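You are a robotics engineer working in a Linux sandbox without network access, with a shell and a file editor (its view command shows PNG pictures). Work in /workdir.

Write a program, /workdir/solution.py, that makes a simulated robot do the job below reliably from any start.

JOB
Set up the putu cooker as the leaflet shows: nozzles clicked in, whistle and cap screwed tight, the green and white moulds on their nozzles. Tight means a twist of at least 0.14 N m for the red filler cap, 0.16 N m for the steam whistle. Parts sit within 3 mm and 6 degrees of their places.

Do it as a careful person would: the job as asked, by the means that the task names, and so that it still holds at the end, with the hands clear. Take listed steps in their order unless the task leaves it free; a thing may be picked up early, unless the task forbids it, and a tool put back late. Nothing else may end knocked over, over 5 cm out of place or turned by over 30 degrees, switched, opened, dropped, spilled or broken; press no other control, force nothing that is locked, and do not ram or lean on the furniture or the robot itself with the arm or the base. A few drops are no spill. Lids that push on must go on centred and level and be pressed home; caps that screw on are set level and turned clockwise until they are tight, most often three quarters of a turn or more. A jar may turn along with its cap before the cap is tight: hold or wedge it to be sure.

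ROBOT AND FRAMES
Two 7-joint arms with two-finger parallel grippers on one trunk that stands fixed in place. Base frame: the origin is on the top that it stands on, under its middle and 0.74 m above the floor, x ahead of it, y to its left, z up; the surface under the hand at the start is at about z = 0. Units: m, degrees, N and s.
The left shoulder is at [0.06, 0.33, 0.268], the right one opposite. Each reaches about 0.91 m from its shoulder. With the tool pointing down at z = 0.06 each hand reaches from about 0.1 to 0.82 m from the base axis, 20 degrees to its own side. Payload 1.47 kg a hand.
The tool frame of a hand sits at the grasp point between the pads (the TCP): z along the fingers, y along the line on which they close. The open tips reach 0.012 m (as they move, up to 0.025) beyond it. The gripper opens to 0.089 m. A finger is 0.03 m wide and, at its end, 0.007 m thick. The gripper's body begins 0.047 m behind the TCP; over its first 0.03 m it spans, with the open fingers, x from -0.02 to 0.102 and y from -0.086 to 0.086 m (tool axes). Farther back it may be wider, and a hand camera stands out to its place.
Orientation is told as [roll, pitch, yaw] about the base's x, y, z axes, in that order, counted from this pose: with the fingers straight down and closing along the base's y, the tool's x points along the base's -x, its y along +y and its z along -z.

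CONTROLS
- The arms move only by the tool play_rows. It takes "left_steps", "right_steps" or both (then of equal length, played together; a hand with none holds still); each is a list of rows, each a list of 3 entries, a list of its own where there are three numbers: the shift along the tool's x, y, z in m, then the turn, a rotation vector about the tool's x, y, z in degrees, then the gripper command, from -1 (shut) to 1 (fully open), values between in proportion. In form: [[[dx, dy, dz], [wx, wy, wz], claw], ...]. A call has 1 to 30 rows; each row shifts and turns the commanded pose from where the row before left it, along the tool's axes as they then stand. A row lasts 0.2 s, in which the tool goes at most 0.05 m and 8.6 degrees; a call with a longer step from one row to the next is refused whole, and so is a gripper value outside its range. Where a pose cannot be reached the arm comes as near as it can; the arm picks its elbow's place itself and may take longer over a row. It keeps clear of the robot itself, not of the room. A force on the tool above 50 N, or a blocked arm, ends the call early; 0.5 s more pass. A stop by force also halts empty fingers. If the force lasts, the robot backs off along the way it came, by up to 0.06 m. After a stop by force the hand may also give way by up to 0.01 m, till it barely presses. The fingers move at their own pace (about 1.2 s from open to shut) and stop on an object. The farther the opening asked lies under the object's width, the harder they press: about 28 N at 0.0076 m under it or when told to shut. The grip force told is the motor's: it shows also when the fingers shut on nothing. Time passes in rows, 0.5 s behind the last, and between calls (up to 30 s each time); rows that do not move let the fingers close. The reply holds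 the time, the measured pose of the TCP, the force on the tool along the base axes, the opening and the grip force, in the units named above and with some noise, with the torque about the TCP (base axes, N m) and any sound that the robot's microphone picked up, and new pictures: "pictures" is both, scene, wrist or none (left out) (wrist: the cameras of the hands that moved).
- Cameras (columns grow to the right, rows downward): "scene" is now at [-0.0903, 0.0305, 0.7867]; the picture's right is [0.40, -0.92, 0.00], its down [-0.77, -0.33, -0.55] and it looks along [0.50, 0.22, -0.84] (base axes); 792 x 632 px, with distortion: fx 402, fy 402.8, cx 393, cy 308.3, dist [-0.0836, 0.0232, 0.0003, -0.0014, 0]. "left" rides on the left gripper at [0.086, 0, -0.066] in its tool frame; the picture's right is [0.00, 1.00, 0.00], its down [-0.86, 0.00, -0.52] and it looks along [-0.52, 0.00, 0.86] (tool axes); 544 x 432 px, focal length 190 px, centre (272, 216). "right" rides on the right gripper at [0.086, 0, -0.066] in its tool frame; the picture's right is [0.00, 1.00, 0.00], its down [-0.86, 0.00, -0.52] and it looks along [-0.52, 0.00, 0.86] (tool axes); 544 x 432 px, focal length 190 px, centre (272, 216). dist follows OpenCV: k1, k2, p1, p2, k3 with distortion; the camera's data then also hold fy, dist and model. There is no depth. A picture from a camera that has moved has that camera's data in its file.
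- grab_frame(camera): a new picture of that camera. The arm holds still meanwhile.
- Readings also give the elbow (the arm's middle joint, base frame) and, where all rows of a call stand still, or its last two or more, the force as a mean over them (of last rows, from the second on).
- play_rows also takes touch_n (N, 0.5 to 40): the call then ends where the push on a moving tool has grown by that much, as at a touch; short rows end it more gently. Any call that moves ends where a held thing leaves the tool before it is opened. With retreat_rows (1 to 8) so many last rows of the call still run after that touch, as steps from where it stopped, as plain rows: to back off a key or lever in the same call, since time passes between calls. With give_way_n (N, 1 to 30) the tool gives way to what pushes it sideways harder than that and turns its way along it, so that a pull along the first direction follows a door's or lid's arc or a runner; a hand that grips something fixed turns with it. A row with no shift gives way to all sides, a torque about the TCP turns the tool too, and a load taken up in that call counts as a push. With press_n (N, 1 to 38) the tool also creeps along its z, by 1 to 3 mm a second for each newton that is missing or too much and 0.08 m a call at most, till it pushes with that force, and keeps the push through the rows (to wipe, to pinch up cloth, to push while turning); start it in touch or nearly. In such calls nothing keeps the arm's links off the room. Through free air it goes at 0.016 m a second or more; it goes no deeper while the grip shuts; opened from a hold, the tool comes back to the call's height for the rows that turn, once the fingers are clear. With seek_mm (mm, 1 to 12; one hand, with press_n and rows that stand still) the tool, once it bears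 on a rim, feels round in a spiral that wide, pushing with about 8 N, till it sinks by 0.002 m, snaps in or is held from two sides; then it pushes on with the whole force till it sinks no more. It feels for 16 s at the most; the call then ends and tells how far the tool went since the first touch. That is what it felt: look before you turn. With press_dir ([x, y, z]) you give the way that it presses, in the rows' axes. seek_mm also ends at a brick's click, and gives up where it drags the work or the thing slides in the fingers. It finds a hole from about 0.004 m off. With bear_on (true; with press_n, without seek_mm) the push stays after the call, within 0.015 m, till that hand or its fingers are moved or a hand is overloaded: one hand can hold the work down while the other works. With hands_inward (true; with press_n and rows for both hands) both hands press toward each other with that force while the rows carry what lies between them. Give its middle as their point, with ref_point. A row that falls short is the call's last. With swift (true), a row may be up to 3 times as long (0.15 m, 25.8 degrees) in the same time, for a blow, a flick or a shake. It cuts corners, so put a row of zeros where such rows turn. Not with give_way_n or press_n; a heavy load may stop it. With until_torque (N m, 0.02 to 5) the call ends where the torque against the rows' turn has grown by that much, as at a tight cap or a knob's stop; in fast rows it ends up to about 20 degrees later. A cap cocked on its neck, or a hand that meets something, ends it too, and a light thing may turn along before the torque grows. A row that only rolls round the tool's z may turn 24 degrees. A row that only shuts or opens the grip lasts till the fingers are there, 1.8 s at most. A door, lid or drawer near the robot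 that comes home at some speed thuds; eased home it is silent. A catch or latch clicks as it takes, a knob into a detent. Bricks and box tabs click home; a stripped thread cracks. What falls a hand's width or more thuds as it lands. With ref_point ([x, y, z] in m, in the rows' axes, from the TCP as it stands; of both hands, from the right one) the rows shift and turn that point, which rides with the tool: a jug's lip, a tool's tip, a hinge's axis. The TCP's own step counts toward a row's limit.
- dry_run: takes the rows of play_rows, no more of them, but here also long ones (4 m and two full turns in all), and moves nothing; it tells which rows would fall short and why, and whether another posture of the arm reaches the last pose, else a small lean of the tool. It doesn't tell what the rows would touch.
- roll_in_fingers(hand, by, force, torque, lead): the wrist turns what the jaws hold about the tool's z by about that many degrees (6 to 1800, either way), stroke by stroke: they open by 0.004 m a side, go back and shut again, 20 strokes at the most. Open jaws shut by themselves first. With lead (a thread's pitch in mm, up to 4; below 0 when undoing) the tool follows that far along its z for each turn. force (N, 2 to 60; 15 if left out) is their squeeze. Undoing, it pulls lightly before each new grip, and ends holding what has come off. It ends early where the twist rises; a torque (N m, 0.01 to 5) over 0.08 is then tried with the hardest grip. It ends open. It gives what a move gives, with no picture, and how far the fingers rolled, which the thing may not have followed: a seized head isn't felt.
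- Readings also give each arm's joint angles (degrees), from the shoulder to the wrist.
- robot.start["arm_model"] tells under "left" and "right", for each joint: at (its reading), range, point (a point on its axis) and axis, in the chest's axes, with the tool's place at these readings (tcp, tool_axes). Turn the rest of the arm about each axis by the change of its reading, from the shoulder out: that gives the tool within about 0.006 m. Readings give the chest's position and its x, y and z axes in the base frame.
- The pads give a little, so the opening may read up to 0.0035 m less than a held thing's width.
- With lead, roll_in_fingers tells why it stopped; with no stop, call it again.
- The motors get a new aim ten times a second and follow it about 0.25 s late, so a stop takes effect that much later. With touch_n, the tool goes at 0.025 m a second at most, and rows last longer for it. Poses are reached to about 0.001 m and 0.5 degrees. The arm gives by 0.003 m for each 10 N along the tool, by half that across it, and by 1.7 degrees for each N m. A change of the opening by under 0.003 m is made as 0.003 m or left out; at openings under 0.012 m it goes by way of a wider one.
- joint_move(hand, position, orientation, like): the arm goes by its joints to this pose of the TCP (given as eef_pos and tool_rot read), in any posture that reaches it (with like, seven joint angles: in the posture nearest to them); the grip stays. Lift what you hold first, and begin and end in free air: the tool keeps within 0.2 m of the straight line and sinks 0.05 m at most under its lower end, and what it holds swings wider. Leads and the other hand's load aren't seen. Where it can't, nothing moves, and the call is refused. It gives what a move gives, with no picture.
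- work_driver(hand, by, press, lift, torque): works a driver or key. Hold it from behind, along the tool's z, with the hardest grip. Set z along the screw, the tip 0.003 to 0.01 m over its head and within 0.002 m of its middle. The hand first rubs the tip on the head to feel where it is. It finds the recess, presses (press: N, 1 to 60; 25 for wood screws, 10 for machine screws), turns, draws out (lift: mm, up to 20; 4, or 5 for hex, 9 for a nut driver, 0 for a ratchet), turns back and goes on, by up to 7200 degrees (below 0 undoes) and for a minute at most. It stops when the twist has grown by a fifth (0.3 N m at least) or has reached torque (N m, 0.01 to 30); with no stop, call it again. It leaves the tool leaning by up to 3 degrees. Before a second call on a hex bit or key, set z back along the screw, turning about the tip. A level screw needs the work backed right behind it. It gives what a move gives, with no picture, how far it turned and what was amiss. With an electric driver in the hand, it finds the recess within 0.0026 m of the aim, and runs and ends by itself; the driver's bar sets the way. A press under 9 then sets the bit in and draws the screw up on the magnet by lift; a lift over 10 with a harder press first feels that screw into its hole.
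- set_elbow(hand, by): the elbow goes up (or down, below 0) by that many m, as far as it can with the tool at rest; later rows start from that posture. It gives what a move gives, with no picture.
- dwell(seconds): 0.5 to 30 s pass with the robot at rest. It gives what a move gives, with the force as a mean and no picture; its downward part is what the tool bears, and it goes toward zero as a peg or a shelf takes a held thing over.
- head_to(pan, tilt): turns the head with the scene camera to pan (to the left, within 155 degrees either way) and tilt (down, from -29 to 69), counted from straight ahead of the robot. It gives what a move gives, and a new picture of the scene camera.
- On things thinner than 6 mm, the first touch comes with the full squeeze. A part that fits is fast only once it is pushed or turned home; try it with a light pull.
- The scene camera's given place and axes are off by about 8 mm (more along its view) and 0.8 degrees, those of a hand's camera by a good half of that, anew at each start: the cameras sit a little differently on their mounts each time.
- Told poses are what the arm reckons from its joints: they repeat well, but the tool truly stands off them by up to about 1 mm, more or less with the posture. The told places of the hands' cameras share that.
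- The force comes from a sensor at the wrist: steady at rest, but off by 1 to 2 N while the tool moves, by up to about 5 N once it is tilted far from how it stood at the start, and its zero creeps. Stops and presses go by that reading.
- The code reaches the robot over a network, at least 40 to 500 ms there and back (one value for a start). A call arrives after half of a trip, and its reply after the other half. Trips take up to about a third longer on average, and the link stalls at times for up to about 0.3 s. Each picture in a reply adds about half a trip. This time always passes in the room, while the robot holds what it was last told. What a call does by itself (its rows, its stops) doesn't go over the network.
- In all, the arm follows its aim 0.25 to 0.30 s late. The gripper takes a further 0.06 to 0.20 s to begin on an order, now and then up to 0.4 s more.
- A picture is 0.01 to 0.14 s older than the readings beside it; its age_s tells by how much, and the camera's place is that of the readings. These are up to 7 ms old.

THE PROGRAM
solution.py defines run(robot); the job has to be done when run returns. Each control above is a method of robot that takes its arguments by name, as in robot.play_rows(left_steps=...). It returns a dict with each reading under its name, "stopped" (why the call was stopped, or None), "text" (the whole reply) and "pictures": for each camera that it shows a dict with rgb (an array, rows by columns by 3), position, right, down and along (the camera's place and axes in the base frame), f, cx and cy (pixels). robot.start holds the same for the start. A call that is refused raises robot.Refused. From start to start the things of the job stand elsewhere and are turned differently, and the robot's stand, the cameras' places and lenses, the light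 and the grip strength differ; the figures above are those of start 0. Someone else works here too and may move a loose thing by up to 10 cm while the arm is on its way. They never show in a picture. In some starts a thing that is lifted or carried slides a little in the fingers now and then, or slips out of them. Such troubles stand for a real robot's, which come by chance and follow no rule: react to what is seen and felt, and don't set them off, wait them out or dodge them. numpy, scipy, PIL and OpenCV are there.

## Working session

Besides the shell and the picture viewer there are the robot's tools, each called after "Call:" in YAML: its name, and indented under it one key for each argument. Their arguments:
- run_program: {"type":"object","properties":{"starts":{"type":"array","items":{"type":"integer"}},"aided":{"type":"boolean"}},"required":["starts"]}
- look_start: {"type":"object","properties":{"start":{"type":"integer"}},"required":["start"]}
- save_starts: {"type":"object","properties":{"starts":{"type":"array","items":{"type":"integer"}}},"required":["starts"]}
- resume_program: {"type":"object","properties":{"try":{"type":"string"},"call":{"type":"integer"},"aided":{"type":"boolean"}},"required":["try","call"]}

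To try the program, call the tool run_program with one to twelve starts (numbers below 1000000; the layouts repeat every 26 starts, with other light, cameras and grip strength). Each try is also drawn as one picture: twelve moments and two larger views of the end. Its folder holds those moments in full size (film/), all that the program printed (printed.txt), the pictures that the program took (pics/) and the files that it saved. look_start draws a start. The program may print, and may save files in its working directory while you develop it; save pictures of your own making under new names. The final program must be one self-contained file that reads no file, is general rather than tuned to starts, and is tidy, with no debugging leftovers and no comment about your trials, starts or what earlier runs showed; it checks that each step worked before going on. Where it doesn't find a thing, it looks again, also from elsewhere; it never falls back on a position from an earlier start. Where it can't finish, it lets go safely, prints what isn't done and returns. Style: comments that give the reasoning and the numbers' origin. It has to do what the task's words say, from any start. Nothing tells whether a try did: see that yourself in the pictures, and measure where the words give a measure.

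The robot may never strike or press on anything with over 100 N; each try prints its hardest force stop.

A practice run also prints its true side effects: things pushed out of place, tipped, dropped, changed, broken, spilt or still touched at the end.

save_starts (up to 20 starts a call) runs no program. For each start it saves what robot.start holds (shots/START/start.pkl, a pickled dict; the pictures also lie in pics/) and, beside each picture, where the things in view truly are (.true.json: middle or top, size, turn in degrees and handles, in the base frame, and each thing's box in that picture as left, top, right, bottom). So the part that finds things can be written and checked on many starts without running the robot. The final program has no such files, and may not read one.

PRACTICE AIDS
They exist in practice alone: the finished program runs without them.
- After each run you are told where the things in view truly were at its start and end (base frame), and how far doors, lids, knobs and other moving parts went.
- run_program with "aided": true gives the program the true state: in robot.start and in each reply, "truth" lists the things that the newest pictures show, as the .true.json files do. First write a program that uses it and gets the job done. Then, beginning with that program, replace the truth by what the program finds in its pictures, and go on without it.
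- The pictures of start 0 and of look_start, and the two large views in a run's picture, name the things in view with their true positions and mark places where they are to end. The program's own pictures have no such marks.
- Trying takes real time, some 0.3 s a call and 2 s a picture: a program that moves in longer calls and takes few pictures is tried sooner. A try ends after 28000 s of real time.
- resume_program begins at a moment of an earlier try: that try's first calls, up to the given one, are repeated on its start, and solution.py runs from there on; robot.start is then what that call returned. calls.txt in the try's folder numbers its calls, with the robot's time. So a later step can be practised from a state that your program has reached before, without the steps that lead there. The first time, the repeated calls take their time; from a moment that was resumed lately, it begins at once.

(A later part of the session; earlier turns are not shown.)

```bash
cd /workdir && cat src/a_head.py src/f_room.py
```

```text
"""Set up the putu cooker as its leaflet shows.

The leaflet's order is: filler cap, steam whistle, four nozzles, four moulds.
Every part is a turned body, so one method serves for all of them: match its
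outline in several pictures of a hand camera, search for a grasp that the arm
can reach without touching anything, and carry it to its station on the boiler.
A part that lies so that it cannot be fitted from above is first put down in a
better pose and taken anew.

Lengths are in m, angles in degrees and forces in N. The sizes of the parts were
measured in pictures of the calibrated hand cameras and by touch.
"""
import math
from dataclasses import dataclass, replace
from functools import lru_cache
from itertools import combinations, product

import cv2
import numpy as np
from scipy.ndimage import map_coordinates
from scipy.optimize import least_squares
from scipy.spatial import cKDTree
from scipy.spatial.transform import Rotation

# ---------------------------------------------------------------- the things

# Outlines as (radius, height over the foot), from the foot up.
PROFILES = {
    "cap": np.array([(.0183, 0), (.0183, .0163)]),
    "whistle": np.array([(.0130, 0), (.0130, .0134), (.0076, .0135), (.0076, .0570), (.0054, .0598)]),
    "nozzle": np.array([(.0040, 0), (.0042, .0130), (.0198, .0135), (.0198, .0153), (.0114, .0157),
                        (.0112, .0281), (.0052, .0376)]),
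    "mould": np.array([(.0177, 0), (.0179, .0706)]),
    "stud": np.array([(.0038, 0), (.0038, .011), (.0030, .012)]),
    "socket": np.array([(.0095, 0), (.0095, .0128)]),
    "neck": np.array([(.0145, 0), (.0145, .0117)]),
    "peg": np.array([(.011, 0), (.011, .014)]),      # the wooden holders on the board
}
# Radius of the opening in the top, or of the dough.
TOP_DISC = {"nozzle": .0022, "mould": .0134, "socket": .0056, "neck": .0113}
COLOURS = {"cap": "red", "whistle": "yellow", "nozzle": "yellow", "mould": "yellow", "stud": "yellow"}

# The boiler's frame has x towards the end with the stud and the neck, and y
# towards the stud's row, as in the leaflet's view from above.
NECK, STUD = (.072, -.042), (.072, .0452)
SOCKETS = [(-.072, .040), (0., .040), (-.072, -.040), (0., -.040)]
SOCKET_DOUGH = ["white", "green", "green", "white"]
BOILER_HALF = (.131, .085)      # with the handles
LID_HALF = (.108, .085)
LID_Z, STUD_FOOT_Z = .087, .0914
# Height of each part's foot once it is home.
SEAT_Z = {"cap": .0855, "whistle": .0914, "nozzle": .087, "mould": .103}
# The same where it would stand on the rim of its station, and where it rests over or in it,
# not yet turned or pressed home.
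RIM_Z = {"cap": .0987, "whistle": .1034, "nozzle": .0998, "mould": .1246}
REST_Z = {"cap": .093, "whistle": .095, "nozzle": .092, "mould": .103}

BOARD_HALF, BOARD_Z = (.125, .145), .010
PEGS = list(product((-.040, .040), (-.085, -.015)))     # in the board's frame
TRAY_HALF, TRAY_Z, TRAY_RIM_Z = (.085, .085), .005, .014
SHELF_Z, FURNITURE_Z = .15, .27         # a shelf's top; the boxes on it, and the leaflet
LEAFLET_BAY, LEAFLET_LEAN = .5, 36      # the room for it between the shelves, and how far it leans back

UP = np.array([0., 0., 1.])
TOOL_DOWN = np.diag([-1., 1., -1.])     # the tool's axes at orientation [0, 0, 0]
HAND_CAMERA = np.array([.086, 0, -.066])


class Setback(Exception):
    """A step did not work out; the hand is safe, and the step may be tried again."""


# ---------------------------------------------------------------- geometry

def unit(v):
    return v / (np.linalg.norm(v, axis=-1, keepdims=True) + 1e-12)


def turn(axis, degrees):
    return Rotation.from_rotvec(np.multiply(axis, math.radians(degrees))).as_matrix()


def angle_between(a, b):
    return math.degrees(math.acos(np.clip(np.dot(a, b), -1, 1)))


def direction(tilt, azimuth):
    """The unit vector that leans by tilt from the vertical towards azimuth."""
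    t, a = math.radians(tilt), math.radians(azimuth)
    return np.array([math.sin(t) * math.cos(a), math.sin(t) * math.sin(a), math.cos(t)])


def frame_about(axis):
    """Axes (as columns) whose z is the given one."""
    x = unit(np.cross([0., 1., 0.] if abs(axis[1]) < .9 else [1., 0., 0.], axis))
    return np.column_stack([x, np.cross(axis, x), axis])


def circle(radius, height, count):
    t = np.linspace(0, 2 * np.pi, count, endpoint=False)
    return np.column_stack([radius * np.cos(t), radius * np.sin(t), np.full(count, height)])


def lattice(*axes):
    return np.stack(np.meshgrid(*axes, indexing="ij"), -1).reshape(-1, len(axes))


@dataclass(frozen=True, eq=False)
class Pose:
    """A frame: its origin, and its axes as columns."""
    p: np.ndarray
    R: np.ndarray

    def __matmul__(self, other):
        return Pose(self.apply(other.p), self.R @ other.R)

    def apply(self, points):
        return np.asarray(points) @ self.R.T + self.p

    def inverse(self):
        return Pose(-self.p @ self.R, self.R.T)

    def shifted(self, by):
        return Pose(self.p + by, self.R)

    @property
    def yaw(self):
        return math.degrees(math.atan2(self.R[1, 0], self.R[0, 0]))

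    def rpy(self):
        return Rotation.from_matrix(self.R @ TOOL_DOWN).as_euler("xyz", degrees=True)


def flat_pose(x, y, yaw):
    return Pose(np.array([x, y, 0.]), turn(UP, yaw))


def level_axes(tool):
    """Level axes along the pads and across them, and the vertical, as columns."""
    jaws = unit(tool.R[:, 1] * [1, 1, 0])
    return np.column_stack([np.cross(jaws, UP), jaws, UP])


@dataclass(frozen=True, eq=False)
class Part:
    """A turned part: the middle of its foot, and its axis from foot to top."""
    kind: str
    foot: np.ndarray
    axis: np.ndarray
    dough: str = ""

    @property
    def profile(self):
        return PROFILES[self.kind]

    @property
    def height(self):
        return self.profile[-1, 1]

    @property
    def centre(self):
        return self.foot + self.axis * self.height / 2

    @property
    def top(self):
        return self.foot + self.axis * self.height

    @property
    def tilt(self):
        return angle_between(self.axis, UP)

    @property
    def pose(self):
        return Pose(self.foot, frame_about(self.axis))

    @property
    def name(self):
        return f"{self.dough} {self.kind}".strip()

    def centred(self, centre, axis):
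        return replace(self, foot=centre - axis * self.height / 2, axis=axis)

    def at_height(self, z):
        return replace(self, foot=np.append(self.foot[:2], z))

    def moved(self, pose):
        return replace(self, foot=pose.apply(self.foot), axis=pose.R @ self.axis)

    def rings(self, count=24):
        """Points round each corner of the profile: (corner, point, xyz)."""
        return self.pose.apply([circle(r, h, count) for r, h in self.profile])

    def cloud(self, spacing=.006):
        """Points on the surface."""
        cuts = np.vstack([np.linspace(a, b, int(np.linalg.norm(b - a) / spacing) + 1, endpoint=False)
                          for a, b in zip(self.profile, self.profile[1:])] + [self.profile[-1]])
        return self.pose.apply(np.vstack([circle(r, h, max(6, int(6.6 * r / spacing))) for r, h in cuts]))

    def same(self, other):
        """Whether the other is this part, measured another time."""
        return other is not None and other.kind == self.kind and np.linalg.norm(other.centre - self.centre) < .012


def upright(kind, xy, z, dough=""):
    return Part(kind, np.array([xy[0], xy[1], z]), UP, dough)


# In the boiler's frame: what stands on the bare lid, and the parts at home in the leaflet's order.
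FITTINGS = ([upright("neck", NECK, LID_Z), upright("stud", STUD, STUD_FOOT_Z)]
            + [upright("socket", xy, LID_Z) for xy in SOCKETS])
STATIONS = ([upright("cap", NECK, SEAT_Z["cap"]), upright("whistle", STUD, SEAT_Z["whistle"])]
            + [upright("nozzle", xy, SEAT_Z["nozzle"]) for xy in SOCKETS]
            + [upright("mould", xy, SEAT_Z["mould"], dough) for xy, dough in zip(SOCKETS, SOCKET_DOUGH)])


# ---------------------------------------------------------------- the gripper's shape

def tip_depth(width):
    """How far the fingertips reach beyond the TCP at this opening.

    The fingers ride on links 0.055 long; this gives the stated 0.012 when open
    and 0.025 at the most.
    """
    return math.sqrt(.055 ** 2 - (width / 2 - .009) ** 2) - .030


def finger_blocks(width):
    """Both fingers as convex blocks of eight corners each, in the tool frame."""
    tip, pad = tip_depth(width), width / 2
    # Cuts across a finger from its tip back: (z, inner y, outer y, half width).
    cuts = [(tip, pad, pad + .007, .015), (tip - .020, pad, pad + .010, .015),
            (tip - .038, pad, pad + .020, .016), (tip - .062, pad + .010, pad + .042, .018)]
    return [np.array([(sx * half, side * y, z) for z, inner, outer, half in pair
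                      for y in (inner, outer) for sx in (-1, 1)])
            for side in (-1, 1) for pair in zip(cuts, cuts[1:])]


# ---------------------------------------------------------------- keeping clear

def box_distance(offsets, half):
    """Signed distance from a box with these half sizes, for offsets from its middle."""
    beyond = np.abs(offsets) - half
    return np.linalg.norm(np.maximum(beyond, 0), axis=-1) + np.minimum(beyond.max(-1), 0)


@dataclass(frozen=True, eq=False)
class Block:
    """A box that stands on the top, grown by a radius."""
    base: Pose
    half: tuple
    height: float
    radius: float = 0.

    def distance(self, points):
        return box_distance((points - self.base.p) @ self.base.R, [*self.half, self.height]) - self.radius

    def corners(self):
        return self.base.apply(lattice(*[[-h, h] for h in self.half], [0, self.height]))

    def edges(self):
        """Points 8 mm apart along its upper and its upright edges, which could cut into the side of the hand."""
        top = np.array([(-1, -1, 1), (1, -1, 1), (1, 1, 1), (-1, 1, 1)]) * [*self.half, self.height]
        ends = [*zip(top, np.roll(top, 1, axis=0)), *zip(top, top * [1, 1, 0])]
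        return self.base.apply(np.vstack([np.linspace(a, b, int(math.dist(a, b) / .008), False) for a, b in ends]))


def hand_boxes(width, held=None):
    """The hand as boxes (low corner, high corner) in the tool frame; it is symmetric in y."""
    knuckle = width / 2 + .042
    boxes = [(block.min(0), block.max(0)) for block in finger_blocks(width)[3:]]
    boxes += [((-.020, -knuckle, -.085), (.022, knuckle, -.047)),      # palm
              ((-.040, -.050, -.170), (.040, .050, -.077)),            # motor
              ((.020, -.032, -.130), (.104, .032, -.047))]             # camera
    if held:
        boxes.append((held.cloud().min(0), held.cloud().max(0)))
    return np.array(boxes)


def hand_distance(boxes, points):
    """The least distance of each row of points (tool frame) from the hand."""
    folded = points.astype(np.float32)
    folded[..., 1] = np.abs(folded[..., 1])
    return np.min([box_distance(folded - (low + high) / 2, (high - low) / 2).min(-1)
                   for low, high in boxes.astype(np.float32)], axis=0)


class Room:
    """What is known to stand on the top."""

    def __init__(self, shoulders):
        # The arms' columns and the head's pole, as they measure in the pictures.
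        self.robot = [Block(flat_pose(*s[:2], 0), (0, 0), .28, .065) for s in shoulders]
        self.robot.append(Block(flat_pose(-.03, 0, 0), (.03, 0), .85, .06))
        # The robot itself keeps the middle of a finger up to 0.082 from a column's axis, as dry_run tells.
        self.guards = [Block(flat_pose(*s[:2], 0), (0, 0), .04, .082) for s in shoulders]
        self.parked = []        # the room that it keeps round the parked arm
        self.boiler = self.board = self.tray = None     # their poses
        self.back = None        # the x at which the shelves and the leaflet begin
        self.shelf = None       # the y at which the left shelf begins
        self.loose = []
        self.fitted = []        # parts on the boiler, in its frame
        self.doubt, self.dice = 0., np.random.default_rng(0)    # to vary the plans after a setback

    def forget(self, part):
        self.loose = [other for other in self.loose if not other.same(part)]

    def on_boiler(self):
        return [part.moved(self.boiler) for part in FITTINGS + self.fitted] if self.boiler else []

    def pegs(self):
        return [upright("peg", xy, BOARD_Z).moved(self.board) for xy in PEGS] if self.board else []

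    def supports(self):
        """The flat things that a part may lie on."""
        sizes = ((self.boiler, LID_HALF, LID_Z), (self.board, BOARD_HALF, BOARD_Z), (self.tray, TRAY_HALF, TRAY_Z))
        return [Block(*size) for size in sizes if size[0]]

    def shelves(self):
        """The left shelf, the boxes on it and the right shelf. Till there is a setback, the hand keeps off them all."""
        corners = ((.008, 0, SHELF_Z), (.04, .03, FURNITURE_Z), (0, -1 - LEAFLET_BAY, FURNITURE_Z))
        return [Block(flat_pose(self.back + x + .2, self.shelf + y + .5, 0), (.2, .5), height)
                for x, y, height in corners if self.doubt and self.shelf is not None]

    def blocks(self):
        blocks = self.robot + self.parked + self.supports() + self.shelves()
        if self.boiler:
            blocks.append(Block(self.boiler, (BOILER_HALF[0], .04), LID_Z - .012))      # the handles
        if self.back:
            lean = LEAFLET_LEAN if self.shelves() else 0
            front = Pose(np.array([self.back, 0, 0]), turn([0, 1, 0], lean))
            blocks.append(Block(front @ flat_pose(1, 0, 0), (1, 2), FURNITURE_Z / math.cos(math.radians(lean))))
            blocks.append(Block(flat_pose(self.back + 1.15, 0, 0), (1, 2), FURNITURE_Z + .1))   # the wall
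        return blocks

    def cloud(self, without=None):
        parts = [part for part in self.loose + self.pegs() + self.on_boiler() if not part.same(without)]
        boxes = self.supports() + self.shelves() + ([Block(self.tray, TRAY_HALF, TRAY_RIM_Z)] if self.tray else [])
        return np.vstack([np.empty((0, 3))] + [part.cloud() for part in parts] + [box.edges() for box in boxes])

    def ground(self, xy):
        """The height of the surface at this place."""
        return max([b.height for b in self.supports() if b.distance(np.array([xy[0], xy[1], 0])) < 0] + [0.])

    def hidden(self, view, point, kind, without=None):
        """The pixels of a view that tell nothing about a part of this kind at this point.

        That is what stands before it, and what has its colour, since no edge shows against that.
        """
        way = view.camera.p - point
        masks = [part for part in self.loose + self.pegs() + self.on_boiler() if not part.same(without)
                 and (COLOURS.get(part.kind) == COLOURS[kind] or (part.centre - point) @ way > 0)]
        sight = point + np.outer(np.linspace(.2, 1, 20), way)
        walls = [Block(block.base, (.05, .05), block.height) for block in self.robot] + self.supports()
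        return view.cover(masks, [wall.corners() for wall in walls
                                  if wall.height > point[2] + .02 and wall.distance(sight).min() < .02])

    def clearance(self, p, R, width, held=None, without=None):
        """The gap between the hand and everything else, for rows of tool poses; 0.03 at the most."""
        boxes = hand_boxes(width, held)
        corners = np.vstack([lattice(*box.T) for box in boxes])
        corners = np.vstack([corners, corners * [1, -1, 1]])
        points = p[:, None] + corners @ R.transpose(0, 2, 1)
        gap = np.minimum(points[..., 2].min(1), .03)
        for block in self.blocks():
            gap = np.minimum(gap, block.distance(points).min(1))
        for guard in self.guards:
            gap = np.minimum(gap, guard.distance(p[:, None] + (corners * [0, 1, 1]) @ R.transpose(0, 2, 1)).min(1))
        cloud, free = self.cloud(without), np.flatnonzero(gap > 0)
        for first in range(0, len(free), 40):
            rows = free[first:first + 40]
            span = points[rows].reshape(-1, 3)
            near = cloud[((cloud > span.min(0) - .03) & (cloud < span.max(0) + .03)).all(1)]
            if len(near):
                gap[rows] = np.minimum(gap[rows], hand_distance(boxes, (near - p[rows, None]) @ R[rows]))
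        return gap

    def arm_clearance(self, chain, joints):
        """The same for the forearm and the wrist, taken as balls 0.06 in radius."""
        tcp, R, points, _ = chain.forward(joints)
        balls = np.stack([points[:, 3], (points[:, 3] + points[:, 5]) / 2, points[:, 5], points[:, 6],
                          tcp - .2 * R[:, :, 2]], 1)
        return np.min([balls[..., 2]] + [block.distance(balls) for block in self.blocks()], axis=(0, 2)) - .06

    def reach(self, chain, p, R, flipped, ways=()):
        """Joint angles for rows of tool poses, from which the tool can also go straight by each of the ways.

        NaN where the arm can't do that or has no room.
        """
        joints = chain.solve(p, R, chain.seeds(p, R, flipped))
        for ends in [joints] + [chain.follow(joints, p + way, R) for way in ways]:
            found = np.isfinite(ends[:, 0])
            if found.any():
                found[found] = self.arm_clearance(chain, ends[found]) > .005
            joints[~found] = np.nan
        return joints


# ---------------------------------------------------------------- getting about

def between(start, end, step):
    """Postures from start (left out) to end, no joint turning by more than step from one to the next."""
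    return np.linspace(start, end, 1 + max(1, math.ceil(np.max(np.abs(end - start) / step))))[1:]


def spare_room(room, arm, postures):
    """What is left of the gap round the hand and the arm in these postures, beyond a margin of 25 mm."""
    p, R = arm.chain.forward(postures)[:2]
    return np.minimum(room.clearance(p, R, arm.width, arm.held) - .025, room.arm_clearance(arm.chain, postures))


def widens(spare):
    """For each point of a path, whether it has the margin or at least as much room as any point before it."""
    return spare >= np.minimum(np.maximum.accumulate(spare) - .002, 0)


def exits(room, arm, joints):
    """Straight ways from a posture into free air: (cost, shift, posture at the end), the cheapest first.

    They run up, back along the tool, or up at a slant. Staying in the posture counts as one of them.
    """
    pose = arm.chain.pose(joints)
    directions = np.array([UP, -pose.R[:, 2]] + [direction(50, azimuth) for azimuth in range(0, 360, 45)])
    lengths, path = np.arange(0, .201, .01), [np.tile(joints, (len(directions), 1))]
    for length in lengths[1:]:
        path.append(arm.chain.follow(path[-1], pose.p + length * directions, pose.R))
    found = []
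    for way, postures in zip(directions, np.stack(path, 1)):
        spare = spare_room(room, arm, postures[np.isfinite(postures[:, 0])])
        found += [(lengths[k] + .2 * (1 - way[2]), lengths[k] * way, postures[k]) for k in (2, 4, 7, 10, 14, 20)
                  if k < len(spare) and spare[k] >= 0 and widens(spare[:k]).all()]
    return [(0, 0 * UP, joints)] + sorted(found, key=lambda entry: entry[0])[:14]


def route(room, arm, start, goal, height, cramped=False):
    """The postures by which to swing from start to goal with the margin to spare, or None.

    It may rise to a height, if one is given. Between cramped ends it is enough that the gap
    widens from either end till it has that margin.
    """
    over_start, over_goal = arm.chain.raised(start, height), arm.chain.raised(goal, height)
    for stops in [[]] + [[over_start], [over_goal], [over_start, over_goal]] * (height > 0):
        stops = [start, *stops, goal]
        spare = spare_room(room, arm, np.vstack([start] + [between(a, b, 4) for a, b in zip(stops, stops[1:])]))
        if (widens(spare) | widens(spare[::-1])[::-1] if cramped else spare >= 0).all():
            # In short legs the robot's own path can't stray far from the checked one.
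            return np.vstack([between(a, b, [60, 30, 60, 30, 45, 40, 120]) for a, b in zip(stops, stops[1:])])
    return None


def plan_travel(room, arm, joints):
    """The way to a posture: a straight shift out, the postures to swing by, and whether a straight way in follows.

    A part is carried as low as can be, so that it doesn't fall far if it should slip.
    """
    legs = route(room, arm, arm.joints, joints, 0 if arm.held else .37)
    if legs is not None:
        return 0 * UP, legs, False
    ends = sorted(product(exits(room, arm, arm.joints), exits(room, arm, joints)),
                  key=lambda pair: pair[0][0] + pair[1][0])
    manners = [(0, False), (.26, False)] * bool(arm.held) + [(.37, False), (.37, True)]
    for manner, ((_, out, start), (_, back, goal)) in product(manners, ends):
        legs = route(room, arm, start, goal, *manner)
        if legs is not None:
            return out, legs, back.any()
    raise Setback("there is no free way for the arm")


def travel(room, arm, joints):
    """Bring the arm to a posture without touching anything."""
    (out, legs, way_in), target = plan_travel(room, arm, joints), arm.chain.pose(joints)
    arrived = (not out.any() or arm.shift(out)) and all(arm.swing(leg) for leg in legs)
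    if not (arrived and (not way_in or arm.line(target))):
        raise Setback(f"the arm was stopped on its way: {arm.stopped}")
    if np.linalg.norm(arm.pose.p - target.p) > .004:
        arm.aim = arm.pose
        raise Setback("the arm fell short")


def park(room, arm):
    """Turn an arm out to its own side, with the tool 0.44 out and 0.37 high.

    Its upper arm then stands upright, and the robot keeps the other arm about 0.13 from that.
    """
    rest = np.array([math.copysign(100, arm.chain.shoulder[1]) * arm.chain.axes[0, 2], -7, 0, 104, 0, 83, 0])
    room.parked = []
    if np.abs(arm.joints - rest).max() > 3:
        travel(room, arm, rest)
    room.parked = [Block(flat_pose(*arm.chain.shoulder[:2], 0), (0, 0), .6, .13)]


def outlooks(room, arm, point, distance, count, slant, face):
    """Postures in which the hand camera sees a point, from sides as different as can be.

    The ray to the point leans by slant from the tool's z; at 22 it passes above the fingers. The
    tool points down if it can; it leans for a point close to the shoulder or far from it, or to
    see an upright face whose normal is given.
    """
    outward = unit((point - arm.chain.shoulder if face is None else face) * [1, 1, 0])
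    choices = lattice(np.arange(0, 360, 15), [0, 15, 30, -15, -30], [1, 1.25, 1.6])
    R = np.array([turn(np.cross(UP, outward), lean) @ turn(UP, yaw) @ TOOL_DOWN for yaw, lean, _ in choices])
    rays = R @ direction(slant, 180)
    p = point - rays * distance * choices[:, 2:] - R @ HAND_CAMERA
    joints = room.reach(arm.chain, p, R, flipped=False)
    cost = np.abs(choices[:, 1]) / 40 + choices[:, 2] - 1 + np.abs(joints[:, 6]) / 3000
    cost += room.doubt * room.dice.random(len(cost)) / 2 + (0 if face is None else 5 * rays @ face)
    cost[~(room.clearance(p, R, arm.width, arm.held) > .029) | np.isnan(cost) | (rays[:, 2] > -.55)] = np.inf
    chosen = []
    while len(chosen) < count and np.isfinite(cost).any():
        chosen.append(cost.argmin())
        cost = cost + 2 * np.exp(-np.linalg.norm(R[:, :, 0] - R[chosen[-1], :, 0], axis=1) / .7)
        cost[chosen[-1]] = np.inf
    return sorted(joints[chosen], key=lambda posture: posture[6] * (1 if arm.joints[6] < 0 else -1))


def look(room, arm, point, distance, count, slant=22, face=None):
    """Views of a point from up to count sides."""
    views = []
    for posture in outlooks(room, arm, point, distance, count, slant, face):
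        try:
            travel(room, arm, posture)
        except Setback:
            continue
        views.append(arm.view())
    return views
```

```bash
cd /workdir && cat src/h_plan.py
```

```text
# ---------------------------------------------------------------- planning a grasp

# The straight stretches that the pads may hold: (from this height, to this, the width that the
# fingers read there, whether the part can be fitted when held so).
HOLDS = {"cap": [(0, .0163, .0368, True)],
         "whistle": [(0, .0134, .0252, True), (.020, .040, .0150, True)],
         "nozzle": [(.016, .028, .0228, True), (.0135, .0153, .0396, False)],
         "mould": [(.040, .0706, .0360, True)]}
# The tilts in which a part may be let go on a flat place: it then stays, or falls into its nearest rest.
RELAY_TILTS = {"cap": (0, 20, 90), "whistle": (95,), "nozzle": (35, 50), "mould": (0, 90)}
RELAY_COST = 3.5    # as much as working with the tool leaning by 75 degrees
STROKE = 100        # a turn that roll_in_fingers makes forwards only
SPARE = .012        # the fingers come open by this much more than the part's width
RUN_UP = .075       # the straight way along the tool's z to a grasp: longer than the whistle


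@dataclass(frozen=True, eq=False)
class Grip:
    """A way to hold a part: where it is in the tool frame, between pads that close across its axis.

    In a rough grip the part sits as it happens to, and can only be put down again.
    """
    held: Part
    width: float
    fits: bool
    cost: float = 0.
    rough: bool = False

    @property
    def pitch(self):
        """The angle between the part's axis and the tool's; above 0 where its top leans to the camera."""
        return math.degrees(math.atan2(self.held.axis[0], -self.held.axis[2]))


@dataclass(frozen=True, eq=False)
class Stance:
    """A pose of the tool at work, and the posture for it."""
    pose: Pose
    joints: np.ndarray

    def posture(self, chain, way):
        """The posture with the tool shifted by way."""
        joints = chain.follow(self.joints, self.pose.shifted(way).p[None], self.pose.R)[0]
        if np.isnan(joints[0]):
            raise Setback("the arm can't come straight to its work")
        return joints


@lru_cache(maxsize=None)
def grips_for(kind):
    """The grips at each pitch between tool and part: the firmest one, and the shallowest ones.

    The line of contact has to lie well inside the pads, and the rest of the part outside the hand.
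    """
    grips = []
    for (low, high, width, fits), pitch in product(HOLDS[kind], range(-180, 180, 10)):
        axis, length, tip = direction(180 - pitch, 0), high - low, tip_depth(width)
        cloud = Part(kind, -axis * (low + high) / 2, axis).cloud(.003)
        line = np.outer(np.linspace(-.5, .5, 21) * length, axis)
        found = {}
        for depth, side in product((.001, .0025, .004, .006, .008, .011, .014), (0, -.005, .005, -.010, .010)):
            middle = np.array([side, 0, tip - depth])
            inset = np.minimum(.015 - np.abs(line[:, 0] + side), depth - line[:, 2])
            share = np.mean(inset > .002)
            if inset.max() < .0039 or share * length < min(.005, .9 * length):
                continue
            if hand_distance(hand_boxes(width + .004), cloud + middle) < .001:
                continue
            cost = 1 - share + max(0, 1 - inset.max() / .008) + abs(side) / .03
            grip = Grip(Part(kind, middle - axis * (low + high) / 2, axis), width, fits, cost)
            found.setdefault(side, grip)
            found["firmest"] = min(found.get("firmest", grip), grip, key=lambda grip: grip.cost)
        grips += list(dict.fromkeys(found[key] for key in ("firmest", -.010, 0, .010) if key in found))
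    return grips


def axial_grip(kind, width, tips):
    """The grip with the tool on the part's axis and the fingertips at this height over its foot."""
    return Grip(Part(kind, np.array([0, 0, tip_depth(width) + tips]), -UP), width, True)


# For turning, the tips stay 3 mm or more above the lid to the end. For pressing, they stand on
# the nozzle's flange, 2 mm clear of its dome on either side.
FASTENING = {"cap": axial_grip("cap", .0368, .0045), "whistle": axial_grip("whistle", .0252, .0025),
             "nozzle": axial_grip("nozzle", .0268, .0153)}


def poses_round(held, part, rolls):
    """The tool poses in which the held part is where part is, rolled about its axis from level jaws."""
    def frame(axis, jaws):
        jaws = unit(jaws - axis * (jaws @ axis))
        return np.column_stack([np.cross(jaws, axis), jaws, axis])

    level = np.cross(UP, part.axis) if 1 < part.tilt < 179 else np.array([0., 1, 0])
    R = (Rotation.from_rotvec(np.outer(np.radians(rolls), part.axis)).as_matrix()
         @ frame(part.axis, level) @ frame(held.axis, np.array([0., 1, 0])).T)
    return part.foot - R @ held.foot, R


def aligned(tool, held, part):
    """The pose, turned as little as can be from the tool's, in which the held part is where part is."""
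    axis = tool.R @ held.axis
    R = turn(unit(np.cross(axis, part.axis)), angle_between(axis, part.axis)) @ tool.R
    return Pose(part.foot - R @ held.foot, R)


def rate(room, arm, p, R, width, part, taking, onward=(.06 * UP,)):
    """Costs and postures for rows of tool poses at work on a part; the cost is infinite where it can't be.

    The hand has to come along its z if it is taking the part, and to go on by each onward shift.
    It is cheaper the less it leans and the more room it has. 1.5 mm covers what the fits may be off.
    """
    lean = np.degrees(np.arccos(np.clip(-R[:, 2, 2], -1, 1)))
    cost, joints = np.where(lean < 88, (lean / 40) ** 2, np.inf), np.full((len(p), 7), np.nan)
    ways = [np.tile(way, (len(p), 1)) for way in onward] + [-RUN_UP * R[:, :, 2]] * taking
    for way in [0 * p] + ways:
        rows = np.flatnonzero(np.isfinite(cost))
        if len(rows):
            gap = room.clearance((p + way)[rows], R[rows], width + SPARE, without=part)
            cost[rows] += np.where(gap > .0015, 3 * np.exp(-np.maximum(gap, 0) / .003), np.inf)
    for flipped in (False, True):
        rows = np.flatnonzero(np.isfinite(cost) & np.isnan(joints[:, 0]))
        if len(rows):
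            joints[rows] = room.reach(arm.chain, p[rows], R[rows], flipped, [way[rows] for way in ways])
            cost[rows] += 2.5 * flipped
    cost[np.isnan(joints[:, 0])] = np.inf
    return cost, joints


class Options:
    """All stances for some grips on a part in some poses; the arrays run by grip, pose and roll."""

    def __init__(self, room, arm, grips, parts, taking, rolls=range(0, 360, 15)):
        self.grips, shape = grips, (len(grips), len(parts), len(rolls))
        self.p, self.R = np.zeros(shape + (3,)), np.zeros(shape + (3, 3))
        self.cost, self.joints = np.zeros(shape), np.zeros(shape + (7,))
        for (i, grip), (j, part) in product(enumerate(grips), enumerate(parts)):
            self.p[i, j], self.R[i, j] = poses_round(grip.held, part, np.array(rolls))
        for width in {grip.width for grip in grips}:
            rows = np.array([grip.width == width for grip in grips])
            cost, joints = rate(room, arm, self.p[rows].reshape(-1, 3), self.R[rows].reshape(-1, 3, 3),
                                width, parts[0], taking)
            self.cost[rows], self.joints[rows] = cost.reshape(-1, *shape[1:]), joints.reshape(-1, *shape[1:], 7)
        # A second try should not just repeat the first.
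        self.cost += room.doubt * room.dice.random(shape)

    @property
    def least(self):
        """Each grip's least cost."""
        return self.cost.min((1, 2), initial=np.inf)

    def stance(self, row):
        """The cheapest stance for the grip in this row."""
        best = (row, *np.unravel_index(self.cost[row].argmin(), self.cost.shape[1:]))
        return Stance(Pose(self.p[best], self.R[best]), self.joints[best])


def fitting_options(room, arm, grips, station):
    """Stances at a station. The camera should stand over the lid: it sees best what is beneath it."""
    part = station.at_height(REST_Z[station.kind]).moved(room.boiler)
    options = Options(room, arm, grips, [part], False)
    options.cost += .3 * (1 - options.R[..., 0] @ unit((room.boiler.p - part.foot) * [1, 1, 0]))
    for cost, grip in zip(options.cost, grips):
        cost += abs(grip.pitch) / 60 + max(0, -15 - grip.pitch) / 10 if grip.fits else np.inf
    return options


def free_spots(room, arm, part):
    """Flat places between a part and the boiler, on the board if may be, easy to reach and with 55 mm free."""
    xs, ys = np.arange(room.back - .43, room.back - .12, .02), room.boiler.p[1] + np.arange(-.42, .42, .02)
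    spots = np.array([[x, y, room.ground((x, y))] for x, y in product(xs, ys)])
    free = cKDTree(room.cloud(part)[:, :2]).query(spots[:, :2])[0]
    radius = np.linalg.norm((spots - arm.chain.shoulder)[:, :2], axis=1)
    cost = np.linalg.norm(spots - part.foot, axis=1) + np.linalg.norm(spots - room.boiler.p, axis=1)
    cost += np.abs(radius - .4) + .2 * (spots[:, 2] != BOARD_Z)
    cramped = np.min([guard.distance(spots) for guard in room.guards], axis=0) < .19
    cost[(free < .055) | ~np.isin(spots[:, 2], (0, BOARD_Z)) | cramped] = np.inf
    chosen = []
    while len(chosen) < 3 and np.isfinite(cost).any():
        chosen.append(spots[cost.argmin()])
        cost[np.linalg.norm(spots - chosen[-1], axis=1) < .1] = np.inf
    return chosen


def relay_options(room, arm, grips, part, station):
    """Stances that put a part down in a free place; their costs include taking it from there to its station."""
    poses = []
    for spot, tilt in product(free_spots(room, arm, part), RELAY_TILTS[part.kind]):
        for azimuth in range(0, 360, 30 if tilt else 90):
            pose = part.centred(spot, direction(max(tilt, 1.5), azimuth))
            poses.append(pose.at_height(pose.foot[2] + spot[2] - pose.rings()[..., 2].min()))
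    # The part itself comes first, so that it isn't taken for an obstacle.
    options = Options(room, arm, grips, [part] + poses, False, (0, 180))
    known = [grip for grip in grips_for(part.kind) if grip.fits and -20 <= grip.pitch <= 80]
    onward = fitting_options(room, arm, known, station).least + [grip.cost for grip in known]
    picks = Options(room, arm, known, [part] + poses, True, (0, 180)).cost.min(2)
    # Where no grip would do from there, a further relay has to follow.
    later = np.minimum((picks + onward[:, None]).min(0), [12 + pose.tilt / 10 for pose in [part] + poses])
    options.cost += np.append(np.inf, RELAY_COST + later[1:])[:, None]
    return options


def plan_pick(room, arm, part, station):
    """The grip and the stance in which to take a part, all the way to its station reckoned in; or None."""
    picks = Options(room, arm, grips_for(part.kind), [part], True)
    rows = np.flatnonzero(np.isfinite(picks.least))
    grips = [picks.grips[row] for row in rows]
    cost = picks.least[rows] + [grip.cost for grip in grips] + plan_places(room, arm, grips, part, station)[0]
    return (grips[cost.argmin()], picks.stance(rows[cost.argmin()])) if np.isfinite(cost).any() else None


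def orientations(room, *angles):
    """The tool's axes on a lattice of rolls, pitches and yaws; after a setback, anywhere between its points."""
    points = lattice(*angles) + 0.
    if room.doubt:
        points += room.dice.uniform(-.5, .5, points.shape) * [steps.step for steps in angles]
    return Rotation.from_euler("xyz", points, degrees=True).as_matrix() @ TOOL_DOWN


def rough_picks(room, arm, part, cloud):
    """For each opening, the best grip and stance in which the pads just close on these points of a part.

    Narrow, deep and central grips are the safer ones.
    """
    tools = orientations(room, range(-20, 21, 10), range(-75, 76, 15), range(0, 360, 15))
    middle, jaws = cloud.mean(0), tools[:, :, 1]
    across = (cloud - middle) @ jaws.T
    widths, offsets = np.ceil(np.ptp(across, axis=0) / .007) * .007, (across.max(0) + across.min(0)) / 2
    # A long part would slew out of pads that meet it at a slant. End to end, they need all of it between them.
    slant = np.abs(jaws @ part.axis)
    square = (part.height < .05) | (slant < .35) | ((slant > .97) & (widths > part.height) & (widths < .08))
    for width in np.unique(widths[square]):
        rows, side, depth = lattice(np.flatnonzero(square & (widths == width)), [-.008, 0, .008], [.002, .006, .01]).T
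        R, shifts = tools[rows.astype(int)], np.column_stack([side, offsets[rows.astype(int)], depth])
        shifts[:, 2] -= tip_depth(width)
        p = middle + (R @ shifts[..., None])[..., 0]
        advance = tip_depth(width - .004) - tip_depth(width + SPARE)    # of the tips as they shut
        cost, joints = rate(room, arm, p + advance * R[:, :, 2], R, width, part, True, ())
        cost += (width - 2 * depth + np.abs(side) + math.dist(middle, part.centre)) / .01
        best = (cost + room.doubt * room.dice.random(len(cost))).argmin()
        if np.isfinite(cost[best]):
            pose = Pose(p[best], R[best])
            yield Grip(part.moved(pose.inverse()), width, False, cost[best], True), Stance(pose, joints[best])


def plan_rough_pick(room, arm, part):
    """A grip and a stance to draw a part out of a tight place, a long one also by either half; or None."""
    cloud = part.cloud()
    upper = (cloud - part.centre) @ part.axis > 0
    pieces = [cloud] + [cloud[upper], cloud[~upper]] * int(part.height > .05)
    plans = [plan for piece in pieces for plan in rough_picks(room, arm, part, piece)]
    return min(plans, key=lambda plan: plan[0].cost, default=None)


def plan_rough_place(room, arm, grip, taken):
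    """The stance that puts a part down as it lay, but in a free place; failing that, the one that took it."""
    part = grip.held.moved(taken.pose)
    under = flat_pose(*part.centre[:2], 0).shifted(part.rings()[..., 2].min() * UP)
    poses = [Pose(spot, turn(UP, yaw)) @ under.inverse() @ taken.pose
             for spot in free_spots(room, arm, part) for yaw in range(0, 360, 15)]
    if not poses:
        return taken
    cost, joints = rate(room, arm, np.array([pose.p for pose in poses]), np.array([pose.R for pose in poses]),
                        grip.width, part, False)
    return Stance(poses[cost.argmin()], joints[cost.argmin()]) if np.isfinite(cost).any() else taken


def plan_push(room, arm, part):
    """A stance behind a part, and the way from there along which the fingertips push it into the open; or None."""
    cloud, others, ground = part.cloud(), cKDTree(room.cloud(part)), room.ground(part.centre)
    gauges = [lambda points: others.query(points)[0]]
    gauges += [block.distance for block in room.blocks() + room.guards if block.height > ground]
    R = orientations(room, range(-15, 16, 15), range(-45, 46, 15), range(0, 360, 30))
    tips = R[:, :, 2] * tip_depth(SPARE)
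    tips[:, 2] = (R[:, 2] @ np.vstack(finger_blocks(SPARE)).T).min(1)
    plans = []
    for way in (direction(90, azimuth) for azimuth in range(0, 360, 15)):
        # The part may slide along what it touches, but it must not be pushed into anything, nor off the lid.
        gaps = np.array([[gauge(cloud + length * way).min() for gauge in gauges] for length in (0, .02, .04, .07)])
        if (gaps < np.minimum(gaps[0], .003) - .003).any() or room.ground(part.centre + .07 * way) < ground - .02:
            continue
        for back in (.025, .035, .05):
            p, length = np.append((part.centre - back * way)[:2], ground + .003) - tips, back + .045
            cost, joints = rate(room, arm, p, R, 0, part, True, np.outer((.25, .5, .75, 1), length * way))
            for start in (p, p - .02 * R[:, :, 2]):
                cost[room.clearance(start, R, SPARE) < .002] = np.inf
            cost += 4 * np.abs(R[:, :, 2] @ way) - min(gaps[-1].min(), .05) / .01 + room.doubt * room.dice.random()
            best = cost.argmin()
            if np.isfinite(cost[best]):
                plans.append((cost[best], Stance(Pose(p[best], R[best]), joints[best]), length * way))
    return min(plans, key=lambda plan: plan[0])[1:] if plans else None


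def plan_places(room, arm, grips, part, station):
    """For each grip the cost of going on from the pick; and the options at the station and for a relay.

    A relay is only worked out where the station is hard to get at.
    """
    fitting = fitting_options(room, arm, grips, station)
    if fitting.least.min(initial=np.inf) < 2 * RELAY_COST:
        return fitting.least, fitting, None
    relay = relay_options(room, arm, grips, part, station)
    return np.minimum(fitting.least, relay.least), fitting, relay


def plan_strokes(room, arm, grip, part):
    """The stance from which the tool has the most room to roll a stroke clockwise, and 15 degrees either way."""
    p, R = poses_round(grip.held, part, -np.arange(0, 360, 15))
    cost, joints = rate(room, arm, p, R, grip.width, part, True)
    spans = (np.arange(len(p))[:, None] + np.arange(-1, STROKE // 15 + 3)) % len(p)
    total = cost[spans].sum(1) + room.doubt * room.dice.random(len(p))
    # The wrist must not run into its stop on the way.
    total[~(np.abs(np.diff(joints[spans], axis=1)) < 20).all((1, 2))] = np.inf
    if not np.isfinite(total).any():
        raise Setback("the hand has no room to turn it")
    return Stance(Pose(p[total.argmin()], R[total.argmin()]), joints[total.argmin()])
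```

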